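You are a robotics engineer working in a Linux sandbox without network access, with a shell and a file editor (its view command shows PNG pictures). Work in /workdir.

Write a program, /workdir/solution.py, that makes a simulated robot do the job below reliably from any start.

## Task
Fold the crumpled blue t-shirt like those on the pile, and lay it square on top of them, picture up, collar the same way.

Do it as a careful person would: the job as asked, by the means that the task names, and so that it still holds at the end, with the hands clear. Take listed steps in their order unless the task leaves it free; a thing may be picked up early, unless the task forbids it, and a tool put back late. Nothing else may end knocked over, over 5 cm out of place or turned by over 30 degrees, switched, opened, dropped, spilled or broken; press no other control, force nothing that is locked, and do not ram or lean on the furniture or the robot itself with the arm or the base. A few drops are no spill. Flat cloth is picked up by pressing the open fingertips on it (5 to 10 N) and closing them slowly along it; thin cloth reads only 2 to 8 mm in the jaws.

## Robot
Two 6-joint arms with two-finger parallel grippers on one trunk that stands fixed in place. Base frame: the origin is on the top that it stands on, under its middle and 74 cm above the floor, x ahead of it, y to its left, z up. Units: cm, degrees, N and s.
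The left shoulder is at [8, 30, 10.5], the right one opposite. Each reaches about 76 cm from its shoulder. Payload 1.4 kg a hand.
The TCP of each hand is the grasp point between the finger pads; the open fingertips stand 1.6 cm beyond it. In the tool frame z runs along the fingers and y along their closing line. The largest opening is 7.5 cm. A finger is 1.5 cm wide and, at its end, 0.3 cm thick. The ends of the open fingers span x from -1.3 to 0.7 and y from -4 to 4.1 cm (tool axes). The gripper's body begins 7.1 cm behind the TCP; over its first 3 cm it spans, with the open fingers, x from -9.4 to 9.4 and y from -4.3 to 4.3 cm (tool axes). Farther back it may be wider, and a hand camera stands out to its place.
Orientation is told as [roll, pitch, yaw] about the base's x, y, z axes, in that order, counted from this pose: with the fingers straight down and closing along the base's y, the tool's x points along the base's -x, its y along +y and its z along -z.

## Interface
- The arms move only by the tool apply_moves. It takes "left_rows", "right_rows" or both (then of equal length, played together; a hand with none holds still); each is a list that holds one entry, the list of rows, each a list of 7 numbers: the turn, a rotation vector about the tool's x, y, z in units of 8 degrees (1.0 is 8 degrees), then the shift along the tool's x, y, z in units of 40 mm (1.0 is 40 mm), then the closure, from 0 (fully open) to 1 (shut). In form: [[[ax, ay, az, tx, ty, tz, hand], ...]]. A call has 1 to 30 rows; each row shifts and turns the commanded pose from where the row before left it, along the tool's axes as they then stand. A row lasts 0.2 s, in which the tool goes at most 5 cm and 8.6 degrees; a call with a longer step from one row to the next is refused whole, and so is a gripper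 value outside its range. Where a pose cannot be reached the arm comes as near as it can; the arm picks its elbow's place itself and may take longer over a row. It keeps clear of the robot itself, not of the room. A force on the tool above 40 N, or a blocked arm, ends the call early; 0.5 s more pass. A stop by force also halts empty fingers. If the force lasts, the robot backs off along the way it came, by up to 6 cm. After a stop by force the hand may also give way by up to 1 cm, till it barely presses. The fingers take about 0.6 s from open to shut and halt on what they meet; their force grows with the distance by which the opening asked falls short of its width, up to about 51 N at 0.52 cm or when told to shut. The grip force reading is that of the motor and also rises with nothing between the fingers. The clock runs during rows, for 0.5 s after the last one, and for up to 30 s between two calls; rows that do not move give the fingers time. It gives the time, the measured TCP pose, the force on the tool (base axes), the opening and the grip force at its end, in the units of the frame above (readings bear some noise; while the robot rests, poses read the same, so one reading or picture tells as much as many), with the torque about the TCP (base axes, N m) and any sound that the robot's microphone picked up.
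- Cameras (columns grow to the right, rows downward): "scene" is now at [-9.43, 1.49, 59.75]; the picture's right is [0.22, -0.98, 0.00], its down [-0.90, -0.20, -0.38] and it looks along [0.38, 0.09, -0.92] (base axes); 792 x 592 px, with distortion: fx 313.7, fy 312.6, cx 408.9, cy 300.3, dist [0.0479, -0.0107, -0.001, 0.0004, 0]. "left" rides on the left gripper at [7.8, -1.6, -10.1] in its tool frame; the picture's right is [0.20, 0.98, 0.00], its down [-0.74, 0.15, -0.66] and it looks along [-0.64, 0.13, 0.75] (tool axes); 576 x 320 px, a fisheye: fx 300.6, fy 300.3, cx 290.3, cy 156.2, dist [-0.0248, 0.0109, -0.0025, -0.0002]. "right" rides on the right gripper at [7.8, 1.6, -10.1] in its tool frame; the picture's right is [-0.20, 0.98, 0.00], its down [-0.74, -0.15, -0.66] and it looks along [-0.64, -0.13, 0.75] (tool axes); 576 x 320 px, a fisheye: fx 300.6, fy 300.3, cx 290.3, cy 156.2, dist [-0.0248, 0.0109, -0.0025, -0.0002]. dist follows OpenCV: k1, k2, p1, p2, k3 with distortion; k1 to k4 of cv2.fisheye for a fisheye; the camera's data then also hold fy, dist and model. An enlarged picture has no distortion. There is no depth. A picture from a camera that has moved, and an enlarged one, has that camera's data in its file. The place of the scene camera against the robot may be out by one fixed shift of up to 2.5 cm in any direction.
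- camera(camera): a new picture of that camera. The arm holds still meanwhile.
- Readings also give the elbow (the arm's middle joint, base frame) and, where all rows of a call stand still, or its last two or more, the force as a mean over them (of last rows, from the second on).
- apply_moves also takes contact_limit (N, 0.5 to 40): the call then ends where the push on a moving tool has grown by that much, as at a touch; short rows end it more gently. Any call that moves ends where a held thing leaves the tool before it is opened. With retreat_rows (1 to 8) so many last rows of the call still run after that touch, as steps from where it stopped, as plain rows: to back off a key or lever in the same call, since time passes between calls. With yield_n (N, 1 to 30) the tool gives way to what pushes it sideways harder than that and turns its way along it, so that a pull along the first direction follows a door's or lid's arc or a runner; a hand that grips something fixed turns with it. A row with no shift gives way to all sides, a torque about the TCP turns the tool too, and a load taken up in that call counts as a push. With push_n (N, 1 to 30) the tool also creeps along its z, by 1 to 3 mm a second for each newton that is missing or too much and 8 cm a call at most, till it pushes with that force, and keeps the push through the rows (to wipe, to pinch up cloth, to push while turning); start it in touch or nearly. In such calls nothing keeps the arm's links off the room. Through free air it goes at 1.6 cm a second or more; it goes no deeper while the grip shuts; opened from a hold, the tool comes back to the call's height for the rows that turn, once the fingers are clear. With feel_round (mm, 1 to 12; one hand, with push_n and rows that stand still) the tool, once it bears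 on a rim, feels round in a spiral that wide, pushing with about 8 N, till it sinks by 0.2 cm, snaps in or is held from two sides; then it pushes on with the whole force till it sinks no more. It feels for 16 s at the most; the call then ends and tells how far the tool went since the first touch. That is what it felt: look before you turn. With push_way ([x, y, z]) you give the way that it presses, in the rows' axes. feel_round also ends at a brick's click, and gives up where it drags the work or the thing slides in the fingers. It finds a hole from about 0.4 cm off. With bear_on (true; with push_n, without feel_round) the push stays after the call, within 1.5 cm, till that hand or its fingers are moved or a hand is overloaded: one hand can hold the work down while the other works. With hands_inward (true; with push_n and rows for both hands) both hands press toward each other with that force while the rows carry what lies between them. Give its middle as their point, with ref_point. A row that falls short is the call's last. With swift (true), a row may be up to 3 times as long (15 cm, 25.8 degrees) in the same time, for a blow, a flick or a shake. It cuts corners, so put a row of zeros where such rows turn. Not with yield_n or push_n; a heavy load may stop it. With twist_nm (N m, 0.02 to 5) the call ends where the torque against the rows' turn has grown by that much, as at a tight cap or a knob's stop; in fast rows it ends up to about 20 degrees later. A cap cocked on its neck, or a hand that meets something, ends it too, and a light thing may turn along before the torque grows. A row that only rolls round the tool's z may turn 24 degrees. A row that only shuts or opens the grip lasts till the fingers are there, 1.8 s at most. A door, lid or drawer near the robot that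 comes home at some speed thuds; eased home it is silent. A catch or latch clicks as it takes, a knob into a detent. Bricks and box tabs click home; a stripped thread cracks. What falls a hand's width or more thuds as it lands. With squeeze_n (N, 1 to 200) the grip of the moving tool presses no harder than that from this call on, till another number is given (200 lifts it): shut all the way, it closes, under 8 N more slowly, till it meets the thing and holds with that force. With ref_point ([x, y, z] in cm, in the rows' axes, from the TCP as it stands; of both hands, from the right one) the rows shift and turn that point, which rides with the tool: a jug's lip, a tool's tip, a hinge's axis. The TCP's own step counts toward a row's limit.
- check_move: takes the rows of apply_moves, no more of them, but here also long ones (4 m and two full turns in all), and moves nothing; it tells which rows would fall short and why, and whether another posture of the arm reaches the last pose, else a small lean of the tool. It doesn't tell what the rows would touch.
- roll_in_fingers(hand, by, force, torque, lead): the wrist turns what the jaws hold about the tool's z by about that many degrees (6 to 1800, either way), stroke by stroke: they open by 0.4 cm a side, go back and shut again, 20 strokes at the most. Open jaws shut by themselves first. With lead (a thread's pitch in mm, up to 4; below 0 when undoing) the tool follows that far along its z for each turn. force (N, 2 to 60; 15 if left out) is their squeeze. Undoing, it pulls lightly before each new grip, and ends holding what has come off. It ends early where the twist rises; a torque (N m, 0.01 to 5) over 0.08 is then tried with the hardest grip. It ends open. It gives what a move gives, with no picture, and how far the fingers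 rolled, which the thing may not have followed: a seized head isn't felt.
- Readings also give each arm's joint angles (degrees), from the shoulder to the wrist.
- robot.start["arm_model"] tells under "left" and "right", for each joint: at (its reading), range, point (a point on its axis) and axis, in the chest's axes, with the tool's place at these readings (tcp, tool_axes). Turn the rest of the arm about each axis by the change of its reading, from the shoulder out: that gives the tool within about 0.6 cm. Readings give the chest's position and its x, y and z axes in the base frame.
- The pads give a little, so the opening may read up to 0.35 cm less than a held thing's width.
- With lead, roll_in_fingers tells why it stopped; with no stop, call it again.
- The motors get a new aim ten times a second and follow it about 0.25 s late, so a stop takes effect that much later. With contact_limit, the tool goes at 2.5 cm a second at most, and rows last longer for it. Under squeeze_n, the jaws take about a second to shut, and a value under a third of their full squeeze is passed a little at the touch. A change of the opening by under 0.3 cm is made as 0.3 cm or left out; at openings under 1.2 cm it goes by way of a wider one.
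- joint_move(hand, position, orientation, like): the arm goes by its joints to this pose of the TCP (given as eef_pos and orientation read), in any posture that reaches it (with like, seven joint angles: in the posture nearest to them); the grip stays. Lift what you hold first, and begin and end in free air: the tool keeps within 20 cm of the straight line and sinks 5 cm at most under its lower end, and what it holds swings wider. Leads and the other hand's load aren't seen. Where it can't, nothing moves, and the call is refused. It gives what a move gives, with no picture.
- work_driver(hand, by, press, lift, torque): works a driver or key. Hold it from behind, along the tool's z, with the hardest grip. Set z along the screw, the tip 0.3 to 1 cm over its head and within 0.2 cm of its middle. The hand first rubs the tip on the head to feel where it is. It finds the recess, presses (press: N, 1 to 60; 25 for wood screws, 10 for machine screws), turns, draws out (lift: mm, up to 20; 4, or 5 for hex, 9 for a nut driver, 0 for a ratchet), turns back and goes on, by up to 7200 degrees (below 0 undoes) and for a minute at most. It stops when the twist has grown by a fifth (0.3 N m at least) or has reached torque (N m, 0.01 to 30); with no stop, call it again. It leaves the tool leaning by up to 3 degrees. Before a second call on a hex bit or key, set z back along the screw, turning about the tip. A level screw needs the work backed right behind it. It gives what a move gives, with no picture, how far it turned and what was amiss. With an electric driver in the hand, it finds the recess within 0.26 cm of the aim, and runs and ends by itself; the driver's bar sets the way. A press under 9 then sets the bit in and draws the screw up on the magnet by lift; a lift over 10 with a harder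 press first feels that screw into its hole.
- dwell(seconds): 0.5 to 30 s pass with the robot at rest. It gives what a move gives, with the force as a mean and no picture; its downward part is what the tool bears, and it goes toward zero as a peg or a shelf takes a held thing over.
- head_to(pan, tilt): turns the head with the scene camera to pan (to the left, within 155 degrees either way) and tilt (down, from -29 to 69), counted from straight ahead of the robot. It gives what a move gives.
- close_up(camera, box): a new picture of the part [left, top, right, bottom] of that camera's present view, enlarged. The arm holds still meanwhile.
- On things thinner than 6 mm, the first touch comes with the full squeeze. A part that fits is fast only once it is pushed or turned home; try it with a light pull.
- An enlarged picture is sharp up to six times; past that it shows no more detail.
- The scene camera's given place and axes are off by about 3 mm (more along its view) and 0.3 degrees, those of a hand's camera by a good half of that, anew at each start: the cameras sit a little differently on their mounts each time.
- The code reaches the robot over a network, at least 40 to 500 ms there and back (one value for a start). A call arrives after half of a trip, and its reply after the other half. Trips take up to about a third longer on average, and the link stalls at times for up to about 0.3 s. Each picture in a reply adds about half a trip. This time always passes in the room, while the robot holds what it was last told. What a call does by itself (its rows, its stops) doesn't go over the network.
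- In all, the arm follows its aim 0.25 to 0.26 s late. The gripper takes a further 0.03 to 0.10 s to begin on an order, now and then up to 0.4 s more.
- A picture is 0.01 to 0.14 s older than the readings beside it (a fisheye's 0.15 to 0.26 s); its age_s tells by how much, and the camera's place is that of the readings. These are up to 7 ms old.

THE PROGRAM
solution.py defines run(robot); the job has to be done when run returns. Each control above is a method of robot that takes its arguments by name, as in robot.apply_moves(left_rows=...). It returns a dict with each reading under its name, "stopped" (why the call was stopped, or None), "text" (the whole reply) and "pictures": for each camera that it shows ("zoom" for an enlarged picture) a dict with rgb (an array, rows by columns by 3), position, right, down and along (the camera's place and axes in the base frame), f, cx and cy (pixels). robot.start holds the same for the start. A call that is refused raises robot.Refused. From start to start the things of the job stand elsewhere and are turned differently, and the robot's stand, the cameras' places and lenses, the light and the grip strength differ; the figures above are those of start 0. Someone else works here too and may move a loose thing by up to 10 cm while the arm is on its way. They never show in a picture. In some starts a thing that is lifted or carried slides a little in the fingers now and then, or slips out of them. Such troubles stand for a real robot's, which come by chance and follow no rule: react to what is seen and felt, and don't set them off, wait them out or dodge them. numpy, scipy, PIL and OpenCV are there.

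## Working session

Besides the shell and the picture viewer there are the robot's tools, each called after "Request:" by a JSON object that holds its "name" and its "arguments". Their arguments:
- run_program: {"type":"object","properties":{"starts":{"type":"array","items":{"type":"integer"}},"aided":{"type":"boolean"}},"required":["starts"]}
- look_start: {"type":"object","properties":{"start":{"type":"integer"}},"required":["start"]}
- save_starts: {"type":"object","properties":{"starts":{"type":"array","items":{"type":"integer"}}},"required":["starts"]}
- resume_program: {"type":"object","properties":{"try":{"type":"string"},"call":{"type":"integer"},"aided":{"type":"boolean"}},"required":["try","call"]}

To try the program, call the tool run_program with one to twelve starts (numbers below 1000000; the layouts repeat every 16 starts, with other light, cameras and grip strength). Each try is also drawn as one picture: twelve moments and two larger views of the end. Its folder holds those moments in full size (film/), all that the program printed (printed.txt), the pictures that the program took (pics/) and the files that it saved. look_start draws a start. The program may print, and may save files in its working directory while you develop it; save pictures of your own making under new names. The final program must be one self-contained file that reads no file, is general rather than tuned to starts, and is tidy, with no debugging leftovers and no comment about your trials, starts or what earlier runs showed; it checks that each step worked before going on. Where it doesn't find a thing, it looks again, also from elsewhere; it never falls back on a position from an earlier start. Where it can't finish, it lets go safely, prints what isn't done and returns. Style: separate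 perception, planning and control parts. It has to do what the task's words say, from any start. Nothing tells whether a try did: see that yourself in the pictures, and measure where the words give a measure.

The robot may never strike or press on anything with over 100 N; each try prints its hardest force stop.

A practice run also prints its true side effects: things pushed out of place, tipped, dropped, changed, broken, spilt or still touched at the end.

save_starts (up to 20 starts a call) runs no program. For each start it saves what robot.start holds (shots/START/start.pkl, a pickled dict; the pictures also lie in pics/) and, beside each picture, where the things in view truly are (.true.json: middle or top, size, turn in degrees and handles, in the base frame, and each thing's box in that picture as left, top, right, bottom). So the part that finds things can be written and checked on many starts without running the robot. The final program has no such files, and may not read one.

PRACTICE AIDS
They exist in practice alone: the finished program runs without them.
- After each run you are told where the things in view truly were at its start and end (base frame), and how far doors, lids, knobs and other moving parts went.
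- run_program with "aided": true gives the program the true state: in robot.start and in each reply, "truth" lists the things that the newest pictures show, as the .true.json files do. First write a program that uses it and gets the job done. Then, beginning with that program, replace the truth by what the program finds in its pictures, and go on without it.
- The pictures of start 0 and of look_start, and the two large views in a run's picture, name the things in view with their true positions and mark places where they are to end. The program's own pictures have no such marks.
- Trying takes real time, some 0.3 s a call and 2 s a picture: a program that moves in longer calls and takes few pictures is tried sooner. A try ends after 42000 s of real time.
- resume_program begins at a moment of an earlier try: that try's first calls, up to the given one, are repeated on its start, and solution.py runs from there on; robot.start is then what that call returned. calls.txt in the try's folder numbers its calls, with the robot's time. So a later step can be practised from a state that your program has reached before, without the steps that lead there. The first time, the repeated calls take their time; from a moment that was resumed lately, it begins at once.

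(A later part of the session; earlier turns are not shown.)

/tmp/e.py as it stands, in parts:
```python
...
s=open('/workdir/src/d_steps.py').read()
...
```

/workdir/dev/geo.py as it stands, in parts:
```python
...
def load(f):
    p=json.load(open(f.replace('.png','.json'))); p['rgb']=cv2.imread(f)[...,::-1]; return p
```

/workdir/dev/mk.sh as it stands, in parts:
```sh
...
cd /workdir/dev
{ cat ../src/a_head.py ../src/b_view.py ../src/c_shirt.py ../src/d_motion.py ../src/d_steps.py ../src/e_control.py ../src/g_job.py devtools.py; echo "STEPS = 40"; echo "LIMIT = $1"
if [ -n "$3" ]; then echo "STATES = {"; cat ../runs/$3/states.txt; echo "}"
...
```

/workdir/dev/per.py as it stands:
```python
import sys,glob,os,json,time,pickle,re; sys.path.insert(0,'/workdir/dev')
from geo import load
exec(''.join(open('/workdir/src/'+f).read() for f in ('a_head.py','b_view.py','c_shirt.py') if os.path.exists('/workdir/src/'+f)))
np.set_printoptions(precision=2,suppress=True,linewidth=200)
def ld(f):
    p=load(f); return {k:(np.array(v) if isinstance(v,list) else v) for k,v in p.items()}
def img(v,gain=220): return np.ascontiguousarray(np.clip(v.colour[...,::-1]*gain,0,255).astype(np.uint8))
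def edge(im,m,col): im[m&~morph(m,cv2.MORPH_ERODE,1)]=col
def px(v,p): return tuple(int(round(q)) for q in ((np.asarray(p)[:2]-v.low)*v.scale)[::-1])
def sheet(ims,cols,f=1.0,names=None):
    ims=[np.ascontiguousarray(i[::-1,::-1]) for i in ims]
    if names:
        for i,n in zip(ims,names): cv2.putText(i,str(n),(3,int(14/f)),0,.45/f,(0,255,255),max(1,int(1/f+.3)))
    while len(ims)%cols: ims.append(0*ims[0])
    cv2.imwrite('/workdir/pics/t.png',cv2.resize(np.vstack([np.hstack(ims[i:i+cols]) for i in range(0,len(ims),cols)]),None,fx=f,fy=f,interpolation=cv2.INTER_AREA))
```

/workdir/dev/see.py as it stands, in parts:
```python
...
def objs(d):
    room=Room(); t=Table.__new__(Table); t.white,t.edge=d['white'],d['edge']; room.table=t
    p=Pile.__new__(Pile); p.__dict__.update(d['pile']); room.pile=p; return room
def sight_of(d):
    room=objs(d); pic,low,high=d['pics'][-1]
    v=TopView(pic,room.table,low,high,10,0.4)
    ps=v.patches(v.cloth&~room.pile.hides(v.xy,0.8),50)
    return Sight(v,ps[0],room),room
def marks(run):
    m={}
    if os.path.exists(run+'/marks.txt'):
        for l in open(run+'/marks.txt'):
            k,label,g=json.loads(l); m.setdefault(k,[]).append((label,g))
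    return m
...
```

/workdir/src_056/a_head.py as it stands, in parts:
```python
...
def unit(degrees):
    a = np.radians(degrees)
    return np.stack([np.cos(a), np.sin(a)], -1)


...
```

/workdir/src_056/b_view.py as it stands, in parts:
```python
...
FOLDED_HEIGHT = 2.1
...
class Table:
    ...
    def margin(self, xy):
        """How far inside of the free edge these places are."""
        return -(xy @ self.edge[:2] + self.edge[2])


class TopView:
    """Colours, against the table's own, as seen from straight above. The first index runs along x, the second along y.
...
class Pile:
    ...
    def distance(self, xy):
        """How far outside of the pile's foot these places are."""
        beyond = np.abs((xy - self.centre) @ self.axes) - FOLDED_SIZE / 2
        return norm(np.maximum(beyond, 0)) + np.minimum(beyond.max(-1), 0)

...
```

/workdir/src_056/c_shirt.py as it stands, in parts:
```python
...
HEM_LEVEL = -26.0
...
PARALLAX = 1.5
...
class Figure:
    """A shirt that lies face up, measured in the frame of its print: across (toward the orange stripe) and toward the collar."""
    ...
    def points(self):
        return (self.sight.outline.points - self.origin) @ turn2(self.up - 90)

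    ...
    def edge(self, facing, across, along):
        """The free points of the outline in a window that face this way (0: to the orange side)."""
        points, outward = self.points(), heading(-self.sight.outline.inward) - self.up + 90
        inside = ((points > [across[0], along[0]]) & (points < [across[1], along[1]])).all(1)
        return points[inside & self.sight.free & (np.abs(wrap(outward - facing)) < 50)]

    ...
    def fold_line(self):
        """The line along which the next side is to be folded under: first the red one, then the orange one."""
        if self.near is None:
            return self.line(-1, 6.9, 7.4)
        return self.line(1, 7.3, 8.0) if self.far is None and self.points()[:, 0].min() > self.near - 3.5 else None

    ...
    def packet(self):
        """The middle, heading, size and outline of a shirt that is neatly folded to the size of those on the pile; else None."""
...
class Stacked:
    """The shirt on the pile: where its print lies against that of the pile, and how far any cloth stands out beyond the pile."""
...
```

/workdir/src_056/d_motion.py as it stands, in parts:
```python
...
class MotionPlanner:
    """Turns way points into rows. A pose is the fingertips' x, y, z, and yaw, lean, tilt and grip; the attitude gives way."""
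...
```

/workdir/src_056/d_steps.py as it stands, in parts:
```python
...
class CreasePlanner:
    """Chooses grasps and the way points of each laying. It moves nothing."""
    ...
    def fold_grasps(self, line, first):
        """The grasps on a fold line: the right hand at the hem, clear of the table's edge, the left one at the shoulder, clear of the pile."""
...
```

View /workdir/pics/t.png

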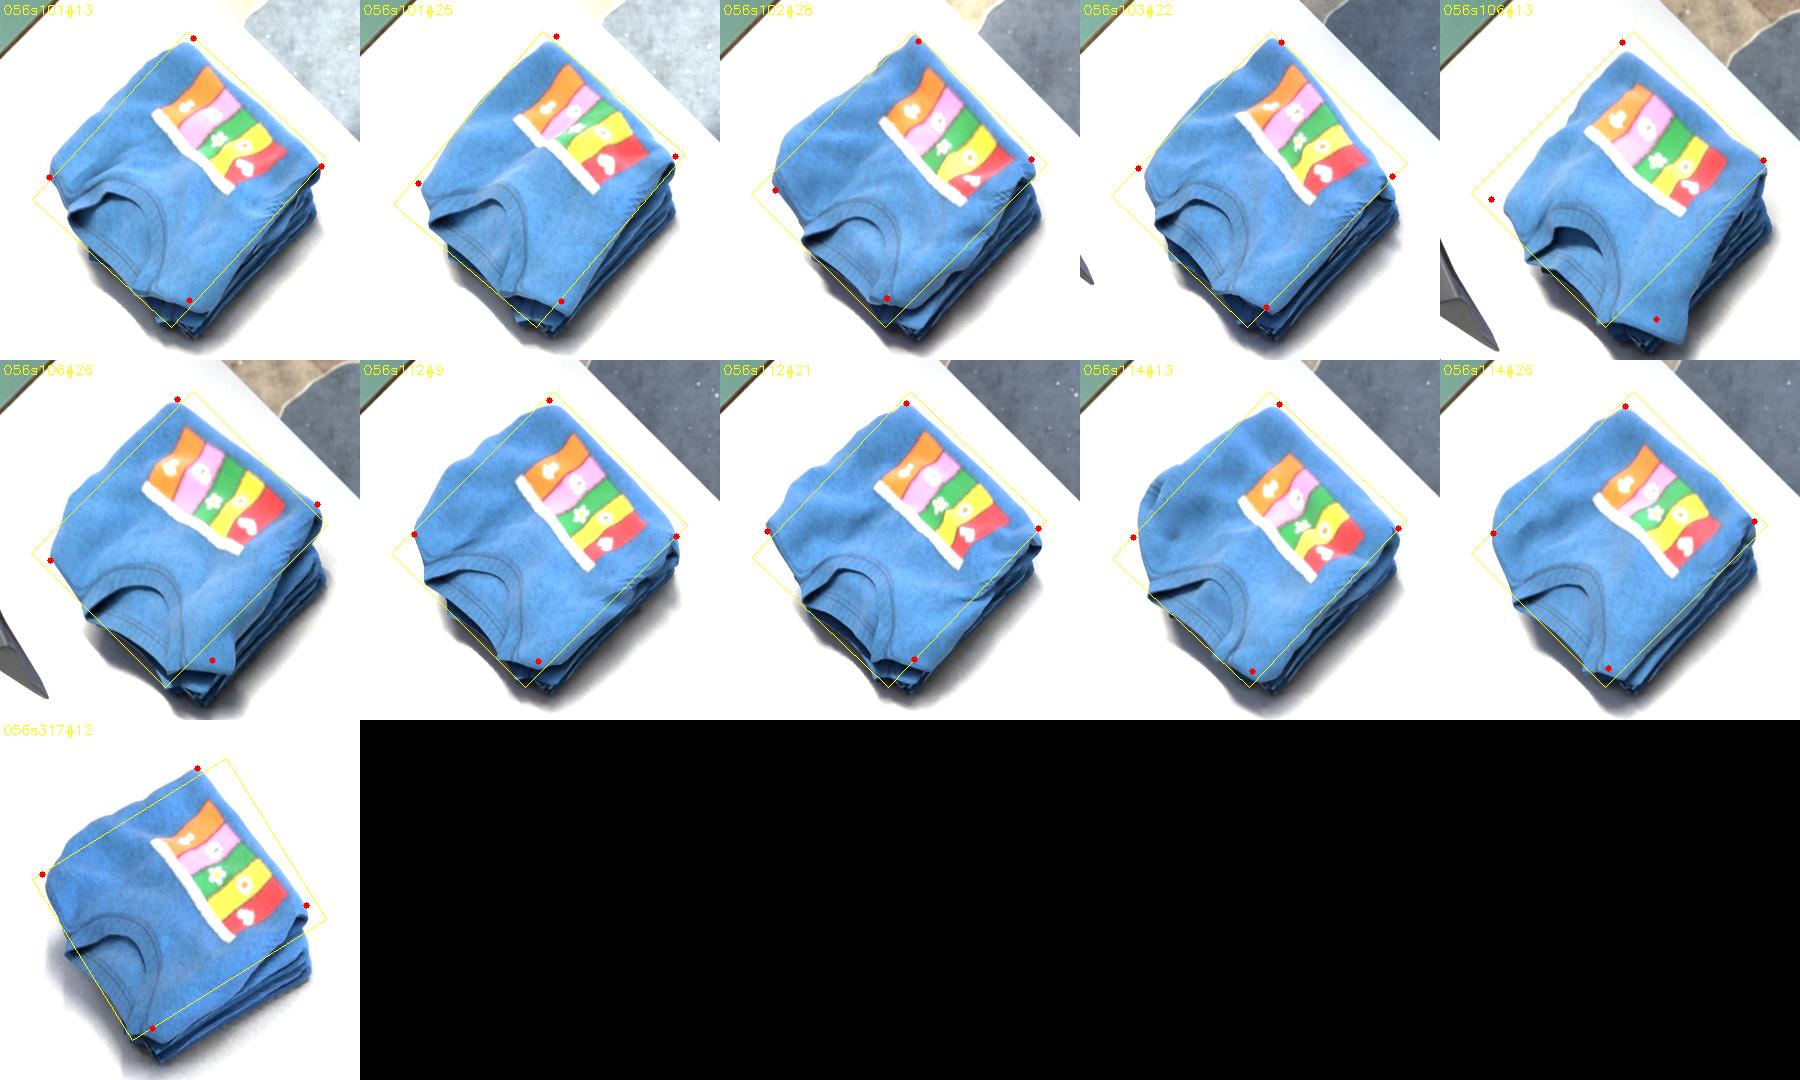

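```bash
cd /workdir && ls -la --time-style=full-iso runs/056_start301/log.txt runs/056_start101/log.txt runs/056_start108/log.txt; grep -h "^\[" runs/056_start301/log.txt | tail -1 | cut -c1-60; grep -h "^\[" runs/056_start101/log.txt | tail -1 | cut -c1-60; cat dev/pk.py; cat > /tmp/t12.py <<'E'
import sys
sys.argv=['x']
src=open('/workdir/dev/see.py').read().split("if __name__")[0]
exec(src)
import glob
rows=[]
for run in sorted(glob.glob('/workdir/runs/04[4-9]*')+glob.glob('/workdir/runs/05*')):
    m=marks(run)
    for k,ls in m.items():
        if ls[0][0]=='packet' and k+1 in m and m[k+1][0][0] in('review','done'):
            try:
                d=pickle.load(open(f'{run}/look{k:02d}.pkl','rb')); s,room=sight_of(d); e=pickle.load(open(f'{run}/look{k+1:02d}.pkl','rb'))
            except Exception as x: continue
            F=Figure(s); p=F.packet()
            if p is None or not e.get('truth'): print(run,k,'none'); continue
            pile=objs(e).pile; c=(np.array(e['truth']['corners'])[:,:2]-pile.centre)@pile.axes
            o=p.outline; half=p.size/2
            pic,lo,hi=e['pics'][-1]; v=TopView(pic,room.table,lo,hi,10,pile.height+FOLDED_HEIGHT); S=Stacked(v,pile)
            rows.append((run.split('/')[-1],k,p.size,-o[:,0].min()-half[0],o[o[:,0].argmin(),1],o[:,0].max()-half[0]-PARALLAX,-o[:,1].min()-half[1],c,e['truth']['top_z'],d['truth']['top_z'],S.overhang,getattr(S,'turn',0),getattr(S,'offset',np.zeros(2)),S.print.size,p.up))
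pickle.dump(rows,open('/tmp/rows.pkl','wb'))
for r in rows: print(r[0][:3]+r[0][9:],r[1],'sz',r[2],'near %.1f@%.0f far %.1f fold %.1f'%r[3:7],'| red %.1f or %.1f fold %.1f'%(-r[7][:,0].min()-9.45,r[7][:,0].max()-9.45,-r[7][:,1].min()-11.45),'top',r[8],r[9],'| ov %.1f turn %.0f'%r[10:12],r[12],r[13],'up %.0f'%r[14])
E
python3 /tmp/t12.py
```

```text
-rw-r--r-- 1 agent agent 72511 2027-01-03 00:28:45.131388981 +0000 runs/056_start101/log.txt
-rw-r--r-- 1 agent agent 70225 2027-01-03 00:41:16.938769180 +0000 runs/056_start108/log.txt
-rw-r--r-- 1 agent agent 91210 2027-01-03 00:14:16.914505554 +0000 runs/056_start301/log.txt
[park>move] t=716.8 w=10059 | l [25.6 29.9 20.2] e[ 0.1 -0.1
[park>move] t=565.4 w=10879 | l [25.6 34.8 20.9] e[0.7 0.1 0
# pk.py run_glob : packets before clamping, with the finger paths
import sys
args=sys.argv[1:]; sys.argv=sys.argv[:1]
src=open('/workdir/dev/see.py').read().split("if __name__")[0]; exec(src)
ims=[];names=[]
for pat in args:
  for r in sorted(glob.glob('/workdir/runs/'+pat),key=lambda r:[int(x) for x in re.findall(r'\d+',r)]):
    for k,ms in marks(r).items():
      for l,g in ms:
        if l!='packet': continue
        d=pickle.load(open(f'{r}/look{k:02d}.pkl','rb')); room=objs(d); pic,lo,hi=d['pics'][-1]
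        c=(np.array(g['left'][:2])+g['right'][:2])/2+[0,-4]
        v=TopView(pic,room.table,c-17,c+17,10,0.4); im=img(v,300)
        for side,(x,y,yaw,*_) in g.items():
            p=np.array([x,y]); q=p-5.8*unit(yaw-90)
            cv2.line(im,px(v,p),px(v,q),(255,0,255),2)
        t=d['truth']
        if t:
            for i,cc in enumerate(t['own_corners']): cv2.circle(im,px(v,cc),3,(0,0,255) if i<2 else (0,160,0),-1)
            for cc in t['corners']: cv2.circle(im,px(v,cc),3,(0,255,255),-1)
        ims.append(im); names.append(r.split('/')[-1].replace('_start','s')+f'#{k}')
sheet(ims,min(len(ims),6),1.0,names)
04448 1 sz [18.08 22.89] near 1.6@6 far 0.8 fold 0.1 | red 1.9 or 0.4 fold 0.0 top 8.7 4.4 | ov 0.0 turn -1 [-1.52 -0.42] [12.1   7.87] up 94
04548 1 sz [18.08 22.89] near 1.6@6 far 0.8 fold 0.1 | red 1.7 or 0.8 fold 0.4 top 8.7 4.4 | ov 0.0 turn -1 [-1.33 -0.67] [11.76  8.02] up 94
04664 10 sz [17.22 22.68] near 1.1@4 far 1.8 fold 0.1 | red 1.7 or -0.3 fold 0.7 top 7.9 4.7 | ov 0.5 turn -2 [-2.35 -1.41] [12.4   8.26] up 94
04665 10 sz [17.58 23.32] near 1.5@7 far 1.7 fold 0.3 | red 0.7 or -0.5 fold -0.3 top 8.4 4.1 | ov 0.0 turn 3 [-1.98 -0.97] [12.33  7.86] up 85
04667 8 sz [17.12 23.12] near 2.3@6 far 1.7 fold 0.1 | red 1.1 or -1.7 fold -0.1 top 8.0 4.2 | ov 0.0 turn -1 [-2.01 -1.3 ] [12.43  7.91] up 88
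04668 10 sz [17.86 22.76] near 1.1@7 far 1.0 fold 0.2 | red 1.4 or -0.0 fold 0.3 top 8.5 4.7 | ov 0.5 turn 1 [-3.68 -0.87] [11.79  8.34] up 89
04678 8 sz [17.83 23.04] near 2.0@7 far 1.3 fold 0.3 | red 3.8 or 0.9 fold 0.1 top 7.4 4.2 | ov 1.5 turn -4 [-4.59 -0.3 ] [12.6  8.1] up 90
05381 10 sz [18.76 22.49] near 1.0@8 far 1.2 fold 0.1 | red 0.0 or 0.7 fold -0.8 top 7.7 4.2 | ov 1.7 turn -9 [0.26 0.42] [12.77  7.68] up 89
05382 10 sz [17.72 23.28] near 1.9@7 far 1.8 fold 0.6 | red -0.7 or 1.5 fold -0.1 top 8.5 4.6 | ov 2.5 turn 2 [ 0.43 -0.28] [11.62  8.  ] up 92
05384 10 sz [17.9  22.32] near 0.9@6 far 0.5 fold 0.3 | red 0.2 or 2.1 fold -0.2 top 7.6 4.2 | ov 1.2 turn -3 [ 0.73 -0.25] [12.67  7.96] up 87
05385 10 sz [17.51 22.57] near 0.9@7 far 0.2 fold 0.2 | red 0.4 or 0.1 fold 0.7 top 7.4 4.4 | ov 0.0 turn -7 [-0.   -0.75] [11.97  7.96] up 91
05386 10 sz [17.61 22.1 ] near 1.9@8 far 1.1 fold 0.2 | red -0.7 or 1.0 fold -0.9 top 7.6 4.5 | ov 1.9 turn -2 [ 0.51 -0.82] [12.49  7.89] up 86
05387 8 sz [18.31 21.55] near 1.7@9 far 0.8 fold 0.5 | red 0.3 or 1.0 fold 0.1 top 7.8 4.4 | ov 1.1 turn -7 [-0.23 -1.41] [12.02  7.29] up 90
05388 10 sz [17.79 22.98] near 1.1@7 far 0.8 fold 0.2 | red -1.1 or 1.5 fold -0.5 top 7.6 3.8 | ov 1.1 turn -2 [ 0.21 -0.51] [12.58  7.97] up 86
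05389 10 sz [17.46 22.27] near 1.0@4 far 0.5 fold 0.2 | red 0.1 or 0.2 fold 0.2 top 7.5 4.4 | ov 0.4 turn -7 [-0.09 -1.06] [12.3   7.68] up 92
05390 10 sz [18.35 23.4 ] near 1.4@8 far 0.9 fold 0.3 | red 1.5 or 0.4 fold -0.8 top 7.3 3.6 | ov 0.1 turn 0 [0.55 0.55] [12.31  7.96] up 92
054100 10 sz [17.95 22.24] near 1.8@7 far 1.4 fold 0.1 | red -0.6 or 0.4 fold -1.5 top 8.2 4.5 | ov 0.9 turn 2 [-0.42 -0.34] [11.76  7.82] up 88
05445 11 sz [17.14 23.2 ] near 1.3@6 far 1.3 fold 0.1 | red -1.0 or 0.8 fold -1.2 top 8.0 4.7 | ov 1.4 turn 4 [1.94 0.57] [12.39  7.68] up 88
05492 11 sz [18.86 22.21] near 1.3@6 far 0.7 fold 0.5 | red 1.2 or 0.7 fold -1.6 top 7.7 4.0 | ov 1.0 turn 13 [1.03 1.18] [12.77  7.44] up 84
05494 8 sz [19.2 23.6] near 0.9@6 far 0.7 fold 0.7 | red 1.5 or 0.3 fold 0.0 top 7.5 4.0 | ov 0.8 turn 6 [-0.39  0.34] [12.14  7.93] up 86
05495 10 sz [18.02 22.58] near 1.6@7 far 1.4 fold 0.3 | red -1.3 or 1.0 fold -0.4 top 8.3 4.1 | ov 2.5 turn -1 [ 0.22 -1.28] [12.19  7.88] up 82
05495 24 sz [17.91 22.79] near 0.8@5 far 0.5 fold 0.5 | red 0.4 or 0.0 fold -0.1 top 7.5 4.0 | ov 0.0 turn -4 [-0.48 -0.72] [12.22  7.88] up 90
05497 10 sz [17.45 22.57] near 1.7@7 far 1.0 fold 0.6 | red -0.5 or -0.7 fold -1.0 top 7.8 4.7 | ov 0.5 turn 1 [-0.86 -0.29] [11.74  7.91] up 90
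05498 11 sz [16.43 22.65] near 1.2@5 far 0.4 fold 0.3 | red -0.9 or -0.4 fold -0.1 top 7.6 4.5 | ov 0.6 turn -0 [-0.43 -0.34] [12.01  7.74] up 92
05499 10 sz [18.17 22.04] near 0.9@8 far 1.2 fold 0.7 | red 0.1 or 1.2 fold -0.5 top 7.3 4.1 | ov 0.6 turn -0 [-0.74 -0.99] [12.14  7.77] up 89
056101 12 sz [19.27 22.77] near 0.7@4 far 0.4 fold 0.2 | red 0.1 or 0.2 fold -0.1 top 7.5 4.0 | ov 0.7 turn -2 [ 0.68 -0.99] [11.86  7.67] up 88
056101 24 sz [17.52 22.63] near 0.9@6 far 0.2 fold 0.3 | red 0.2 or -0.6 fold 0.5 top 7.5 4.4 | ov 0.0 turn -4 [ 0.46 -1.41] [11.67  7.9 ] up 91
056102 27 sz [17.12 22.53] near 1.1@7 far 0.7 fold 0.2 | red -1.5 or -1.1 fold -0.4 top 8.5 4.4 | ov 1.0 turn -2 [ 0.05 -0.85] [12.2   7.99] up 85
056103 21 sz [17.98 21.69] near 0.9@9 far 0.6 fold 0.3 | red -0.0 or -0.0 fold -0.1 top 7.4 4.3 | ov 0.0 turn -9 [ 0.4  -0.94] [11.73  8.  ] up 90
056106 12 sz [17.85 23.71] near 2.3@8 far 1.1 fold 0.2 | red 3.1 or -0.0 fold 0.1 top 7.2 4.2 | ov 1.0 turn 2 [-0.09  0.37] [12.86  7.98] up 91
056106 25 sz [18.05 23.3 ] near 2.2@7 far 0.6 fold 0.2 | red 1.4 or 0.6 fold 0.8 top 8.1 4.0 | ov 0.6 turn 8 [ 1.37 -0.43] [12.66  8.22] up 84
056112 8 sz [18.53 22.27] near 1.0@6 far 0.6 fold 0.1 | red -0.0 or -0.2 fold -0.9 top 8.2 3.9 | ov 1.4 turn -8 [ 0.05 -0.31] [11.89  7.96] up 93
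056112 20 sz [17.59 22.81] near 2.3@6 far 1.6 fold 0.1 | red -0.1 or 0.7 fold -1.1 top 8.0 4.3 | ov 1.5 turn -2 [ 0.12 -0.63] [11.9   7.82] up 89
056114 12 sz [18.64 22.99] near 1.2@6 far 1.2 fold 0.2 | red -0.1 or -0.1 fold -0.2 top 8.8 4.4 | ov 1.6 turn -6 [-1.08  0.69] [11.44  7.75] up 95
056114 25 sz [17.38 23.18] near 1.7@8 far 1.5 fold 0.7 | red -1.2 or -0.1 fold -0.6 top 8.2 4.5 | ov 1.3 turn -0 [-0.3   0.43] [11.41  7.79] up 92
056317 11 sz [17.16 22.73] near 1.3@6 far 2.0 fold 0.5 | red 0.1 or 0.7 fold -1.0 top 7.6 4.2 | ov 1.0 turn 6 [0.42 0.29] [12.67  7.89] up 90
```

```bash
cd /workdir && python3 dev/see.py 8 3.0 056_start301
```

```text
(no output)
```

View /workdir/pics/t.png

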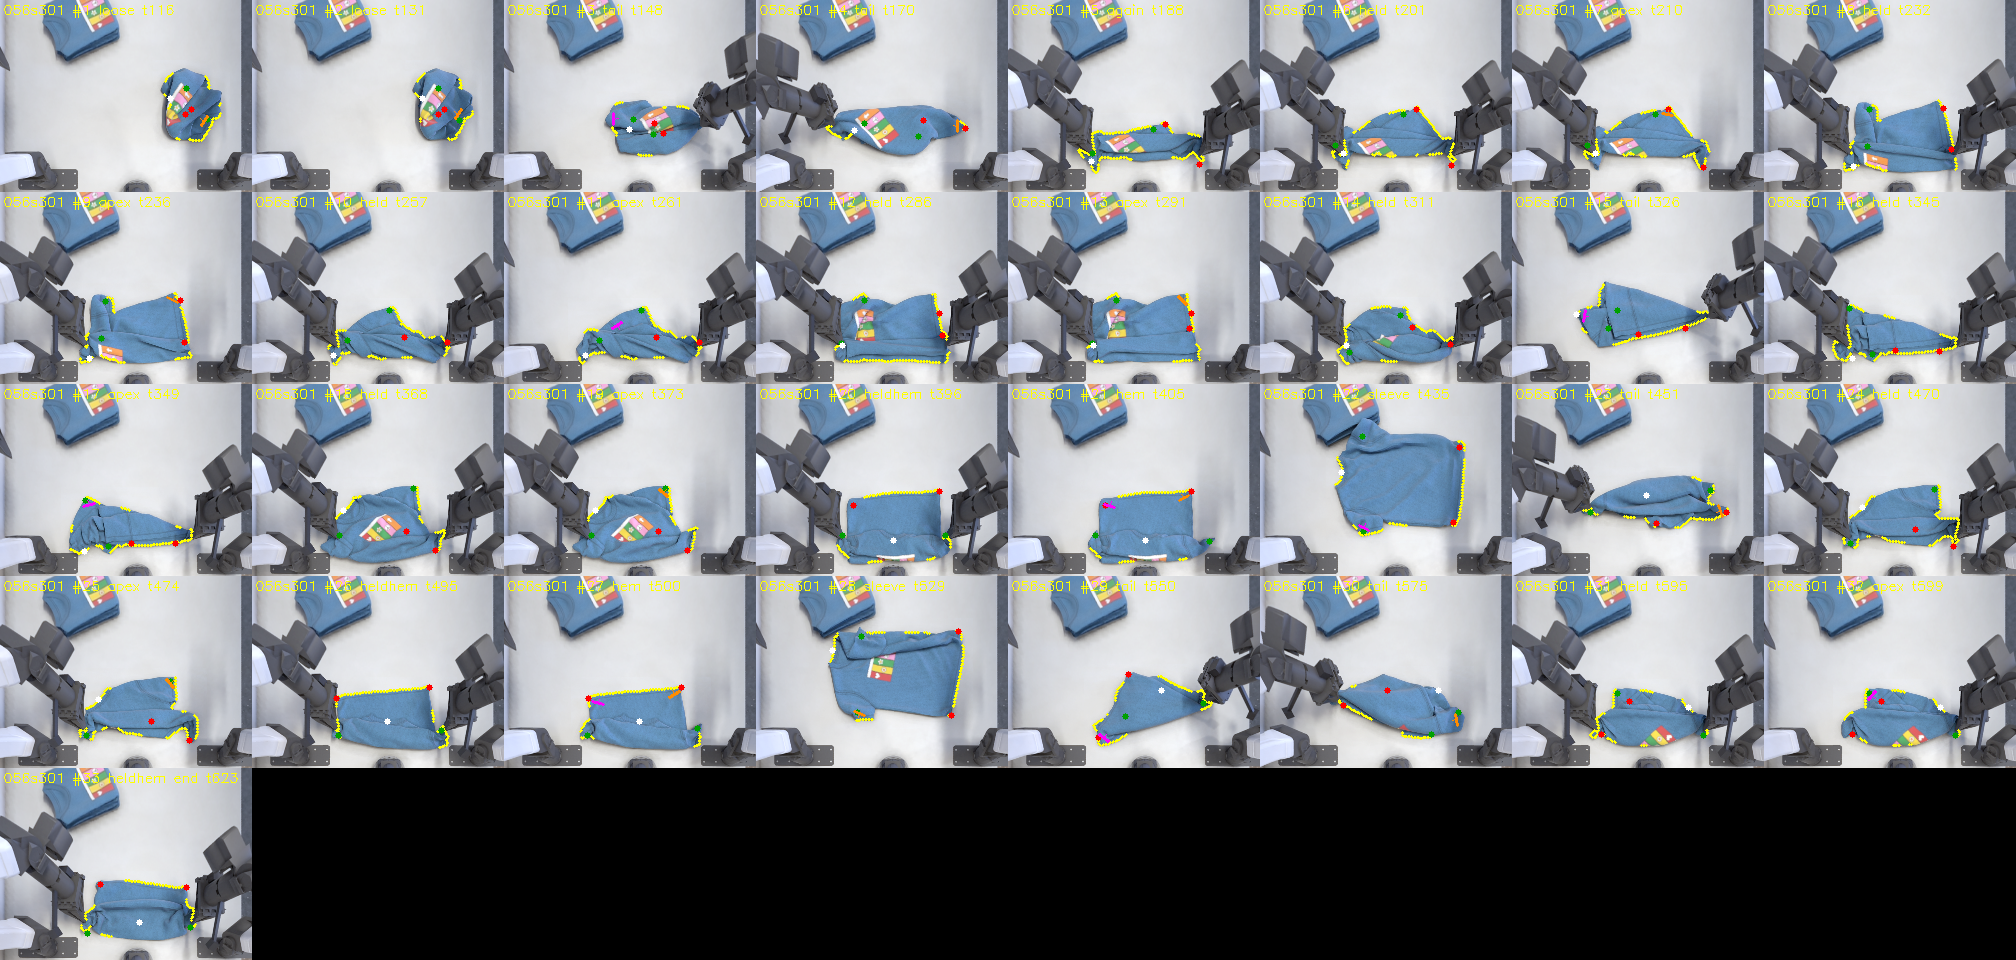

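```bash
cd /workdir && python3 dev/see.py 8 3.0 056_start130:9,10,11,12,13,14,15,16,17,18,19,20,21,22,23,24,25,26,27,28,29,30,31,32,33,34,35 056_start103:23,24,25,26,27,28,29,30,31 056_start108:13,14,15,16,17,18,19,20
```

```text
(no output)
```

View /workdir/pics/t.png

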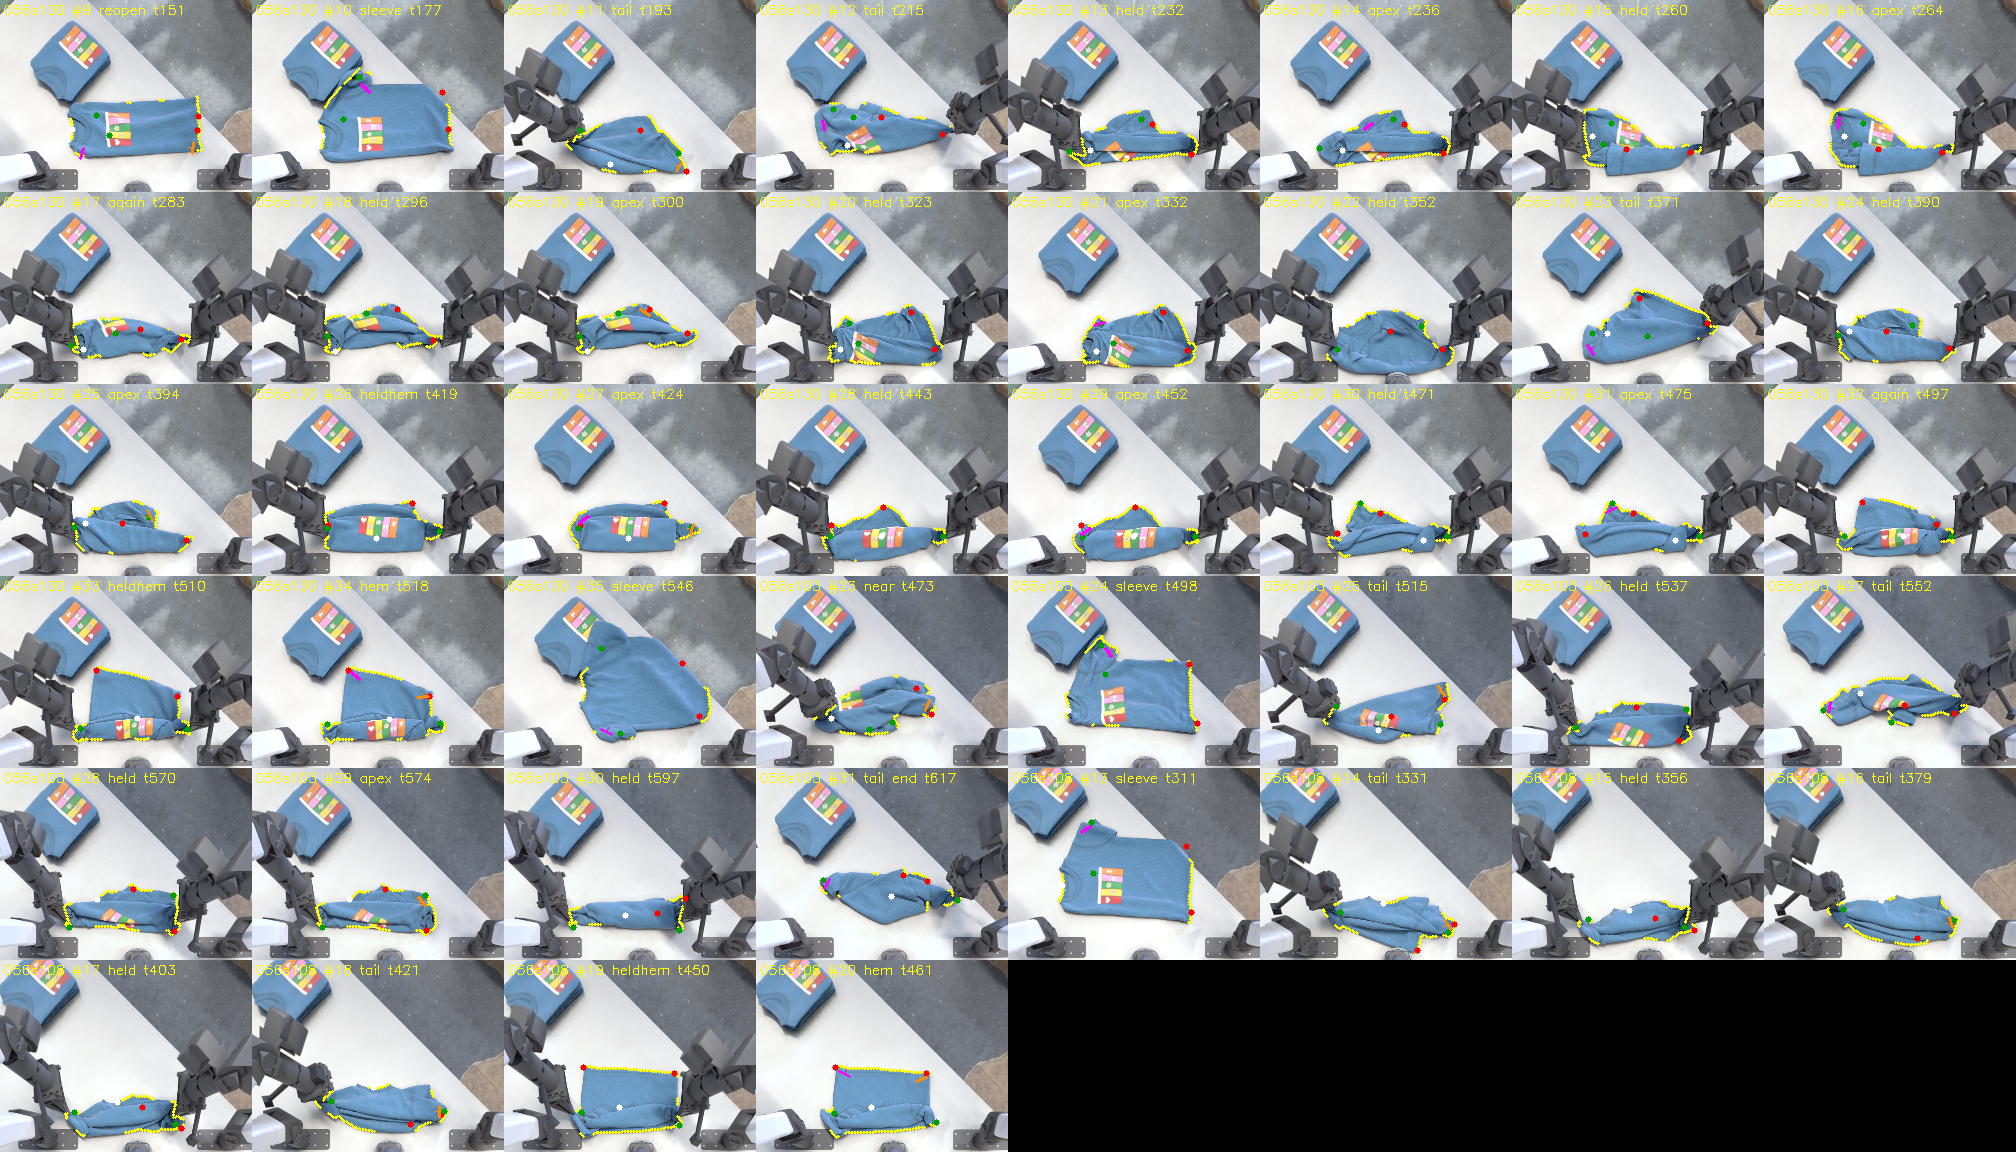

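```bash
cd /workdir && cat > /tmp/t13.py <<'E'
import sys
sys.argv=['x']
src=open('/workdir/dev/see.py').read().split("if __name__")[0]
exec(src)
exec(''.join(open('/workdir/src/'+f).read() for f in ('d_motion.py','d_steps.py','e_control.py')))
np.set_printoptions(precision=1,suppress=True)
d=pickle.load(open('/workdir/runs/056_start130/look10.pkl','rb')); s,room=sight_of(d)
F=Figure(s); print(s.print.whole,F.near,F.far,F.up,F.points()[:,0].min())
side=F.edge(0,(10.5,20),(HEM_LEVEL+2,-2)); print(len(side),side[::8])
print(F.edge(-90,(-10,12),(HEM_LEVEL-3,HEM_LEVEL+3))[::4])
line=F.fold_line(); print(line)
m=MotionPlanner(pickle.load(open('/workdir/shots/2/start.pkl','rb')),room); c=CreasePlanner(m)
if line: print(room.table.margin(line[0]),room.pile.distance(line[1]),c.fold_grasps(line,False))
E
python3 /tmp/t13.py; grep -A12 "== 9 reopen" runs/056_start130/log.txt | cut -c1-220;  grep -A10 "== 7 tuck" runs/056_start130/log.txt | cut -c1-220
```

```text
True -8.161566053189095 None 95.57703679778069 -8.37749566428795
65 [[ 14.9 -18. ]
 [ 15.1 -16. ]
 [ 15.4 -14. ]
 [ 15.5 -12. ]
 [ 15.7 -10. ]
 [ 15.9  -8.1]
 [ 16.   -6.1]
 [ 16.   -4.1]
 [ 16.2  -2.1]]
[[ -8.2 -26.8]
 [ -7.2 -26.8]
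 [ -6.3 -26.4]
 [ -5.4 -26.3]
 [ -4.4 -26.1]
 [ -3.4 -26.2]
 [ -2.4 -26.5]
 [ -1.5 -26.7]
 [ -0.5 -26.6]
 [  0.5 -26.5]
 [  1.5 -26.6]
 [  2.5 -26.7]
 [  3.5 -26.7]]
None
== 9 reopen {'right': (array([ 16.6, -18.4]), array([ 82.8, -20. ,   0. ])), 'left': (array([14.8, 18.6]), array([-104.2,    0. ,    0. ]))} t 150.6
[press_and_close>move] t=155.8 w=3049 | l [14.7 18.3  3. ] e[-0.  -0.3  0.3] a[-104    0    0] F1.5 w3.85 | r [ 16.5 -18.3   2.8] e[-0.1  0.1  0.2] a[ 83 -20   0] F1.1 w4.0  PILE [([42.7, 21.6, 3.1], 46.0), ([43.3, 22.2,
      H[[22.2,-20.0,0.5],[27.1,-20.2,0.2]] S[[20.7,9.2,1.3],[27.5,13.7,0.2]] N[22.5,21.8,0.2] open 0.51 top 2.9 C[[14.8,20.7,1.1],[15.6,-21.4,0.6],[33.1,-19.9,1.3],[30.6,21.0,1.5]]
[pinch>press_and_close] t=158.9 w=3131 | l [15.9 18.1  0.2] e[ 1.1 -0.6  0.8] a[-104    0    0] F10.0 w0.44 | r [ 16.9 -18.9   0.2] e[ 0.3 -0.4  0.8] a[ 83 -20   0] F6.5 w0.41  PILE [([42.7, 21.6, 3.1], 46.0), ([43.3, 22
      H[[21.4,-20.4,0.2],[27.1,-20.3,0.2]] S[[20.6,9.0,1.2],[27.3,13.8,0.2]] N[22.3,21.8,0.2] open 0.48 top 2.7 C[[17.6,22.6,0.2],[16.9,-21.3,1.0],[32.6,-20.3,-0.1],[30.4,20.9,1.6]]
[tuck>move] t=164.3 w=3316 | l [43.7 18.7 36.6] e[-0.3 -0.3 -0.4] a[-110   -1   43] F-2.1 w0.44 | r [ 44.  -17.8  36.6] e[ 0.   0.1 -0.4] a[ 82   7 -46] F-3.9 w0.41  PILE [([42.7, 21.6, 3.1], 46.0), ([43.3, 22.2, 1.0], 4
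      H[[44.1,-19.6,28.4],[46.0,-20.1,17.4]] S[[44.5,11.6,7.5],[44.2,15.7,24.4]] N[43.5,21.7,30.7] open 0.16 top 38.5 C[[43.2,22.7,26.1],[43.4,-19.8,34.8],[47.1,-19.7,20.3],[44.8,22.8,36.2]]
[tuck>move] t=170.6 w=3531 | l [14.3 18.6  1.4] e[ 0.3 -0.8  0.2] a[-117   -3    7] F0.1 w0.44 | r [ 14.4 -18.1   1.1] e[ 0.4  0.3 -0.1] a[ 73 -18 -20] F0.0 w0.37  PILE [([42.7, 21.6, 3.1], 46.0), ([43.3, 22.2, 1.0], 44.
      H[[22.5,-19.6,0.2],[35.0,-18.1,-3.9]] S[[40.1,9.9,3.4],[26.0,15.4,0.2]] N[20.4,22.3,0.2] open 0.66 top 5.2 C[[16.5,22.8,0.3],[14.9,-20.2,0.8],[35.1,-18.8,-3.0],[38.4,14.1,4.5]]
[let_go>release] t=171.9 w=3573 | l [14.1 19.1  1.5] e[ 0.1 -0.3 -0.1] a[-117   -3    7] F0.5 w3.51 | r [ 14.2 -18.4   1.4] e[ 0.2 -0.  -0.2] a[ 73 -18 -20] F-0.8 w3.48  PILE [([42.7, 21.6, 3.1], 46.0), ([43.3, 22.2, 1.0
      H[[22.5,-19.6,0.2],[34.9,-17.8,-4.2]] S[[39.9,9.9,2.6],[26.1,15.3,0.2]] N[20.4,22.3,0.2] open 0.67 top 4.9 C[[13.7,21.0,2.3],[14.9,-20.9,1.2],[35.0,-18.6,-3.4],[40.5,12.0,1.4]]
[park>move] t=176.9 w=3608 | l [24.6 34.2 20.1] e[-0.3 -0.5 -0.4] a[14 20  0] F-1.9 w3.85 | r [ 24.9 -30.1  20.2] e[-0.6 -0.1 -0.3] a[ 0 21  0] F-0.8 w4.03  PILE [([42.7, 21.6, 3.1], 46.0), ([43.3, 22.2, 1.0], 44.0)]
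      H[[22.5,-19.6,0.2],[34.9,-17.7,-4.2]] S[[39.9,9.9,2.6],[26.1,15.3,0.2]] N[20.4,22.3,0.2] open 0.68 top 4.9 C[[12.8,21.2,1.5],[14.9,-20.9,1.2],[35.0,-18.6,-3.4],[40.5,12.0,1.4]]
== 7 tuck {'right': (array([ 23.7, -19. ]), array([79.6,  0. ,  0. ])), 'left': (array([24., 18.]), array([-107.4,    0. ,    0. ]))} t 106.3
[press_and_close>move] t=111.5 w=2348 | l [24.  17.7  2.9] e[ 0.  -0.3  0.3] a[-107    0    0] F1.1 w4.62 | r [ 23.8 -18.9   2.6] e[0.1 0.1 0.1] a[80  0  0] F1.8 w4.66  PILE [([42.7, 21.6, 3.1], 46.0), ([43.3, 22.2, 1.0]
      H[[17.4,-21.0,0.3],[37.5,-12.7,-11.8]] S[[47.1,10.1,3.7],[14.0,8.7,0.1]] N[29.9,20.6,2.7] open 0.78 top 7.4 C[[12.9,15.3,1.2],[16.4,-21.0,0.6],[43.8,-7.5,-3.0],[47.3,13.6,6.7]]
[pinch>press_and_close] t=114.1 w=2405 | l [24.1 18.   0.1] e[ 0.1 -0.2  0.8] a[-107    0    0] F9.4 w0.33 | r [ 24.1 -19.    0.1] e[0.4 0.  0.9] a[80  0  0] F9.8 w0.33  PILE [([42.7, 21.6, 3.1], 46.0), ([43.3, 22.2, 1.0
      H[[17.8,-21.6,0.2],[37.3,-14.3,-10.7]] S[[47.1,9.9,3.7],[14.0,8.6,0.1]] N[29.4,20.7,2.4] open 0.74 top 7.1 C[[14.1,14.4,0.6],[17.8,-21.6,0.2],[37.9,-15.2,-10.7],[46.6,13.8,6.5]]
[tuck>move] t=118.7 w=2524 | l [43.6 18.6 32.7] e[-0.4 -0.4 -0.3] a[-110   -1   36] F-2.7 w0.33 | r [ 43.6 -17.7  32.6] e[-0.4  0.3 -0.4] a[ 82   7 -39] F-2.3 w0.33  PILE [([42.7, 21.6, 3.1], 46.0), ([43.3, 22.2, 1.0], 4
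      H[[43.2,-19.6,23.9],[46.4,-19.6,13.5]] S[[47.6,12.4,4.6],[40.5,14.4,17.3]] N[45.0,20.8,28.5] open 0.19 top 34.2 C[[43.4,20.7,34.2],[43.0,-20.3,27.1],[47.5,-19.7,13.5],[46.0,23.1,23.5]]
[tuck>move] t=124.6 w=2681 | l [14.3 18.6  1.4] e[ 0.3 -0.8  0.2] a[-117   -3    7] F0.5 w0.33 | r [ 14.6 -17.9   1.4] e[0.6 0.5 0.2] a[ 73 -18 -20] F0.4 w0.33  PILE [([42.7, 21.6, 3.1], 46.0), ([43.3, 22.2, 1.0], 44.0)]
      H[[22.2,-20.0,0.7],[34.6,-18.5,-3.1]] S[[39.2,8.5,1.0],[25.7,12.8,1.3]] N[19.9,22.1,0.3] open 0.66 top 3.8 C[[14.1,19.1,0.9],[15.3,-21.2,1.0],[35.0,-19.2,-2.4],[39.3,13.0,0.9]]
[let_go>release] t=126.0 w=2713 | l [14.  19.3  1.3] e[-0.  -0.1 -0.3] a[-117   -3    7] F-1.0 w3.55 | r [ 14.2 -18.3   1.4] e[ 0.2  0.1 -0.2] a[ 73 -18 -20] F-1.0 w3.55  PILE [([42.7, 21.6, 3.1], 46.0), ([43.3, 22.2, 1.
      H[[22.2,-20.0,0.6],[34.6,-18.2,-3.4]] S[[39.2,8.5,1.0],[25.8,12.8,1.3]] N[20.1,22.2,0.2] open 0.67 top 3.9 C[[14.7,21.0,2.6],[15.1,-21.2,1.8],[35.1,-18.9,-2.8],[39.3,13.1,0.9]]
```

```bash
cd /workdir && for r in 056_start301 056_start317 054_start45 056_start108 054_start92 056_start101 056_start106 056_start130; do echo $r; grep -A7 -E "^== [12] loose" runs/$r/log.txt | grep -E "^==|pinch>|trail" | sed -E 's/\| l [^|]*//; s/PILE.*//; s/array//g' | cut -c1-150; grep -m2 "   trail" runs/$r/log.txt; done; python3 - <<'E'
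import sys
sys.argv=['x']
src=open('/workdir/dev/see.py').read().split("if __name__")[0]
exec(src)
ims=[];names=[]
for r,k in (('056_start301',1),('056_start301',2),('056_start317',1),('054_start45',1),('054_start45',2),('056_start108',1),('056_start108',2),('054_start92',1),('056_start101',1),('056_start106',1)):
    run='/workdir/runs/'+r; d=pickle.load(open(f'{run}/look{k:02d}.pkl','rb')); s,room=sight_of(d); pic,lo,hi=d['pics'][-1]
    v=TopView(pic,room.table,s.centre-16,s.centre+16,12,0.4); im=img(v,300); im=np.ascontiguousarray((255*(im/255.)**0.7).astype(np.uint8))
    for p,st in zip(s.outline.points[::2],s.outline.stitch[::2]):
        if st>0.03: cv2.circle(im,px(v,p),1,(0,255,255),-1)
    for i,c in enumerate(d['truth']['own_corners']): cv2.circle(im,px(v,c),3,(0,0,255) if i<2 else (0,160,0),-1)
    for label,g in marks(run).get(k,[]):
        for side,(x,y,yaw,*_) in g.items():
            c=np.array([x,y]); u=unit(yaw+90)*1.75; cv2.line(im,px(v,c-u),px(v,c+u),(0,140,255),2)
    ims.append(im); names.append(r+f'#{k}')
sheet(ims,5,1.0,names)
E
```

```text
056_start301
== 1 loose {'right': (([ 25.5, -22.4]), ([57.1,  0. ,  0. ]))} t 116.0
[pinch>press_and_close] t=124.4 w=260 | r [ 25.8 -22.4   0.2] e[0.4 0.1 0.9] a[57  0  0] F7.1 w0.69  
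== 2 loose {'right': (([ 27.8, -23. ]), ([52.8,  0. ,  0. ]))} t 131.3
[pinch>press_and_close] t=137.3 w=491 | r [ 28.2 -23.2   0.6] e[ 0.6 -0.1  1.3] a[53  0  0] F9.2 w0.23  
[trail>move] t=142.8 w=640 | r [24.1 18.2 50.9] e[ 0.1 -0.3 -0.6] a[63 91  5] F-1.2 w0.23  
[trail>move] t=147.8 w=759 | r [ 23.1 -19.4   2.4] e[0.1 0.1 0.3] a[64 28  0] F1.3 w0.23  
   trail 31.533839396208613
   trail 43.4968466734071
056_start317
== 1 loose {'right': (([ 25.6, -22.5]), ([56.9,  0. ,  0. ]))} t 87.6
[pinch>press_and_close] t=97.4 w=246 | r [ 25.9 -22.6   0.2] e[0.4 0.  0.9] a[57  0  0] F8.0 w0.39  
[trail>move] t=103.1 w=406 | r [24.  18.4 51. ] e[ 0.  -0.1 -0.5] a[62 91  6] F-3.6 w0.36  
[trail>move] t=108.5 w=548 | r [ 23.1 -19.4   2.2] e[0.1 0.1 0.1] a[64 29  0] F0.2 w0.36  
   trail 33.21514927749682
   trail 43.00680828010386
054_start45
== 1 loose {'right': (([ 25.9, -22.5]), ([56.7,  0. ,  0. ]))} t 96.2
[pinch>press_and_close] t=107.0 w=169 | r [ 26.3 -22.6   0.3] e[0.5 0.  1. ] a[57  0  0] F10.9 w0.74  
== 2 loose {'right': (([ 23.1, -21.6]), ([62.6,  0. ,  0. ]))} t 115.2
[pinch>press_and_close] t=122.9 w=330 | r [ 23.  -21.6   0.2] e[0.  0.1 0.9] a[63  0  0] F11.0 w0.3  
   trail 43.85534317614582 41.30208802078462
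   trail 34.036712759828546 31.4376690693815
056_start108
== 1 loose {'right': (([30.4,  0.8]), ([104.5,   0. ,   0. ]))} t 5.0
[pinch>press_and_close] t=18.5 w=216 | r [31.1  1.1  0.5] e[0.6 0.3 1.5] a[104   0   0] F6.3 w0.72  
== 2 loose {'right': (([28.1,  0.1]), ([101.3,   0. ,   0. ]))} t 26.6
[pinch>press_and_close] t=35.8 w=428 | r [28.   0.1  0.4] e[-0.1 -0.   1.4] a[101   0   0] F5.3 w0.3  
[trail>move] t=41.5 w=586 | r [22.8 18.6 50.9] e[-0.2  0.1 -0.6] a[63 90  7] F-3.4 w0.3  
[trail>move] t=47.3 w=727 | r [ 21.9 -19.3   2.3] e[-0.1  0.2  0.2] a[68 27  0] F1.2 w0.3  
   trail 42.81549405720404
   trail 41.724943121382076
054_start92
== 1 loose {'right': (([30.5,  1.1]), ([104.9,   0. ,   0. ]))} t 4.3
[pinch>press_and_close] t=15.0 w=92 | r [31.1  1.2  0.6] e[0.6 0.2 1.6] a[105   0   0] F4.4 w0.65  
== 2 loose {'right': (([28.5,  0.5]), ([105.6,   0. ,   0. ]))} t 22.1
[pinch>press_and_close] t=30.0 w=221 | r [28.5  0.6  0.4] e[0.1 0.1 1.3] a[106   0   0] F7.5 w0.29  
   trail 43.09817816295328 40.50133519654446
   trail 40.675204416859984 38.076171678053946
056_start101
== 1 loose {'right': (([29.1, -6.4]), ([112.4,   0. ,   0. ]))} t 4.3
[pinch>press_and_close] t=13.8 w=106 | r [29.2 -6.3  0.4] e[0.1 0.2 1.3] a[112   0   0] F6.4 w0.32  
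[trail>move] t=19.5 w=328 | r [22.8 18.3 50.5] e[-0.2 -0.2 -1. ] a[61 91  5] F-3.9 w0.29  
[trail>move] t=24.8 w=448 | r [ 22.1 -19.7   2.5] e[ 0.1 -0.2  0.4] a[68 27  0] F0.9 w0.29  
   trail 41.52744570526143
   trail 42.135243235891245
056_start106
== 1 loose {'right': (([29.6, -0.1]), ([108.7,   0. ,   0. ]))} t 3.9
[pinch>press_and_close] t=13.6 w=102 | r [30.2  0.   0.6] e[0.7 0.2 1.5] a[109   0   0] F7.0 w0.41  
[trail>move] t=19.1 w=269 | r [22.9 18.5 51. ] e[-0.1  0.  -0.5] a[62 91  5] F-3.1 w0.25  
[trail>move] t=24.3 w=367 | r [ 22.1 -19.3   2.2] e[0.1 0.2 0.1] a[68 27  0] F1.1 w0.25  
   trail 42.8149505948989
   trail 41.90200806411474
056_start130
== 1 loose {'right': (([ 16.5, -14.5]), ([109.8,   0. ,   0. ]))} t 4.0
[pinch>press_and_close] t=13.1 w=106 | r [ 16.7 -14.5   0.2] e[0.1 0.2 0.9] a[110   0   0] F9.7 w0.26  
[trail>move] t=18.9 w=289 | r [22.1 18.  50.6] e[ 0.1 -0.5 -0.9] a[64 90  7] F-0.8 w0.22  
[trail>move] t=24.2 w=389 | r [ 21.1 -19.4   2.3] e[0.1 0.1 0.2] a[73 24  0] F1.1 w0.22  
   trail 43.40118051321345
   trail 38.523780009139095Traceback (most recent call last):
  File "<stdin>", line 16, in <module>
  File "<string>", line 15, in sheet
    return _nx.concatenate(arrs, 1, dtype=dtype, casting=casting)
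           ~~~~~~~~~~~~~~~^^^^^^^^^^^^^^^^^^^^^^^^^^^^^^^^^^^^^^^
ValueError: all the input array dimensions except for the concatenation axis must match exactly, but along dimension 0, the array at index 0 has size 384 and the array at index 3 has size 383
```

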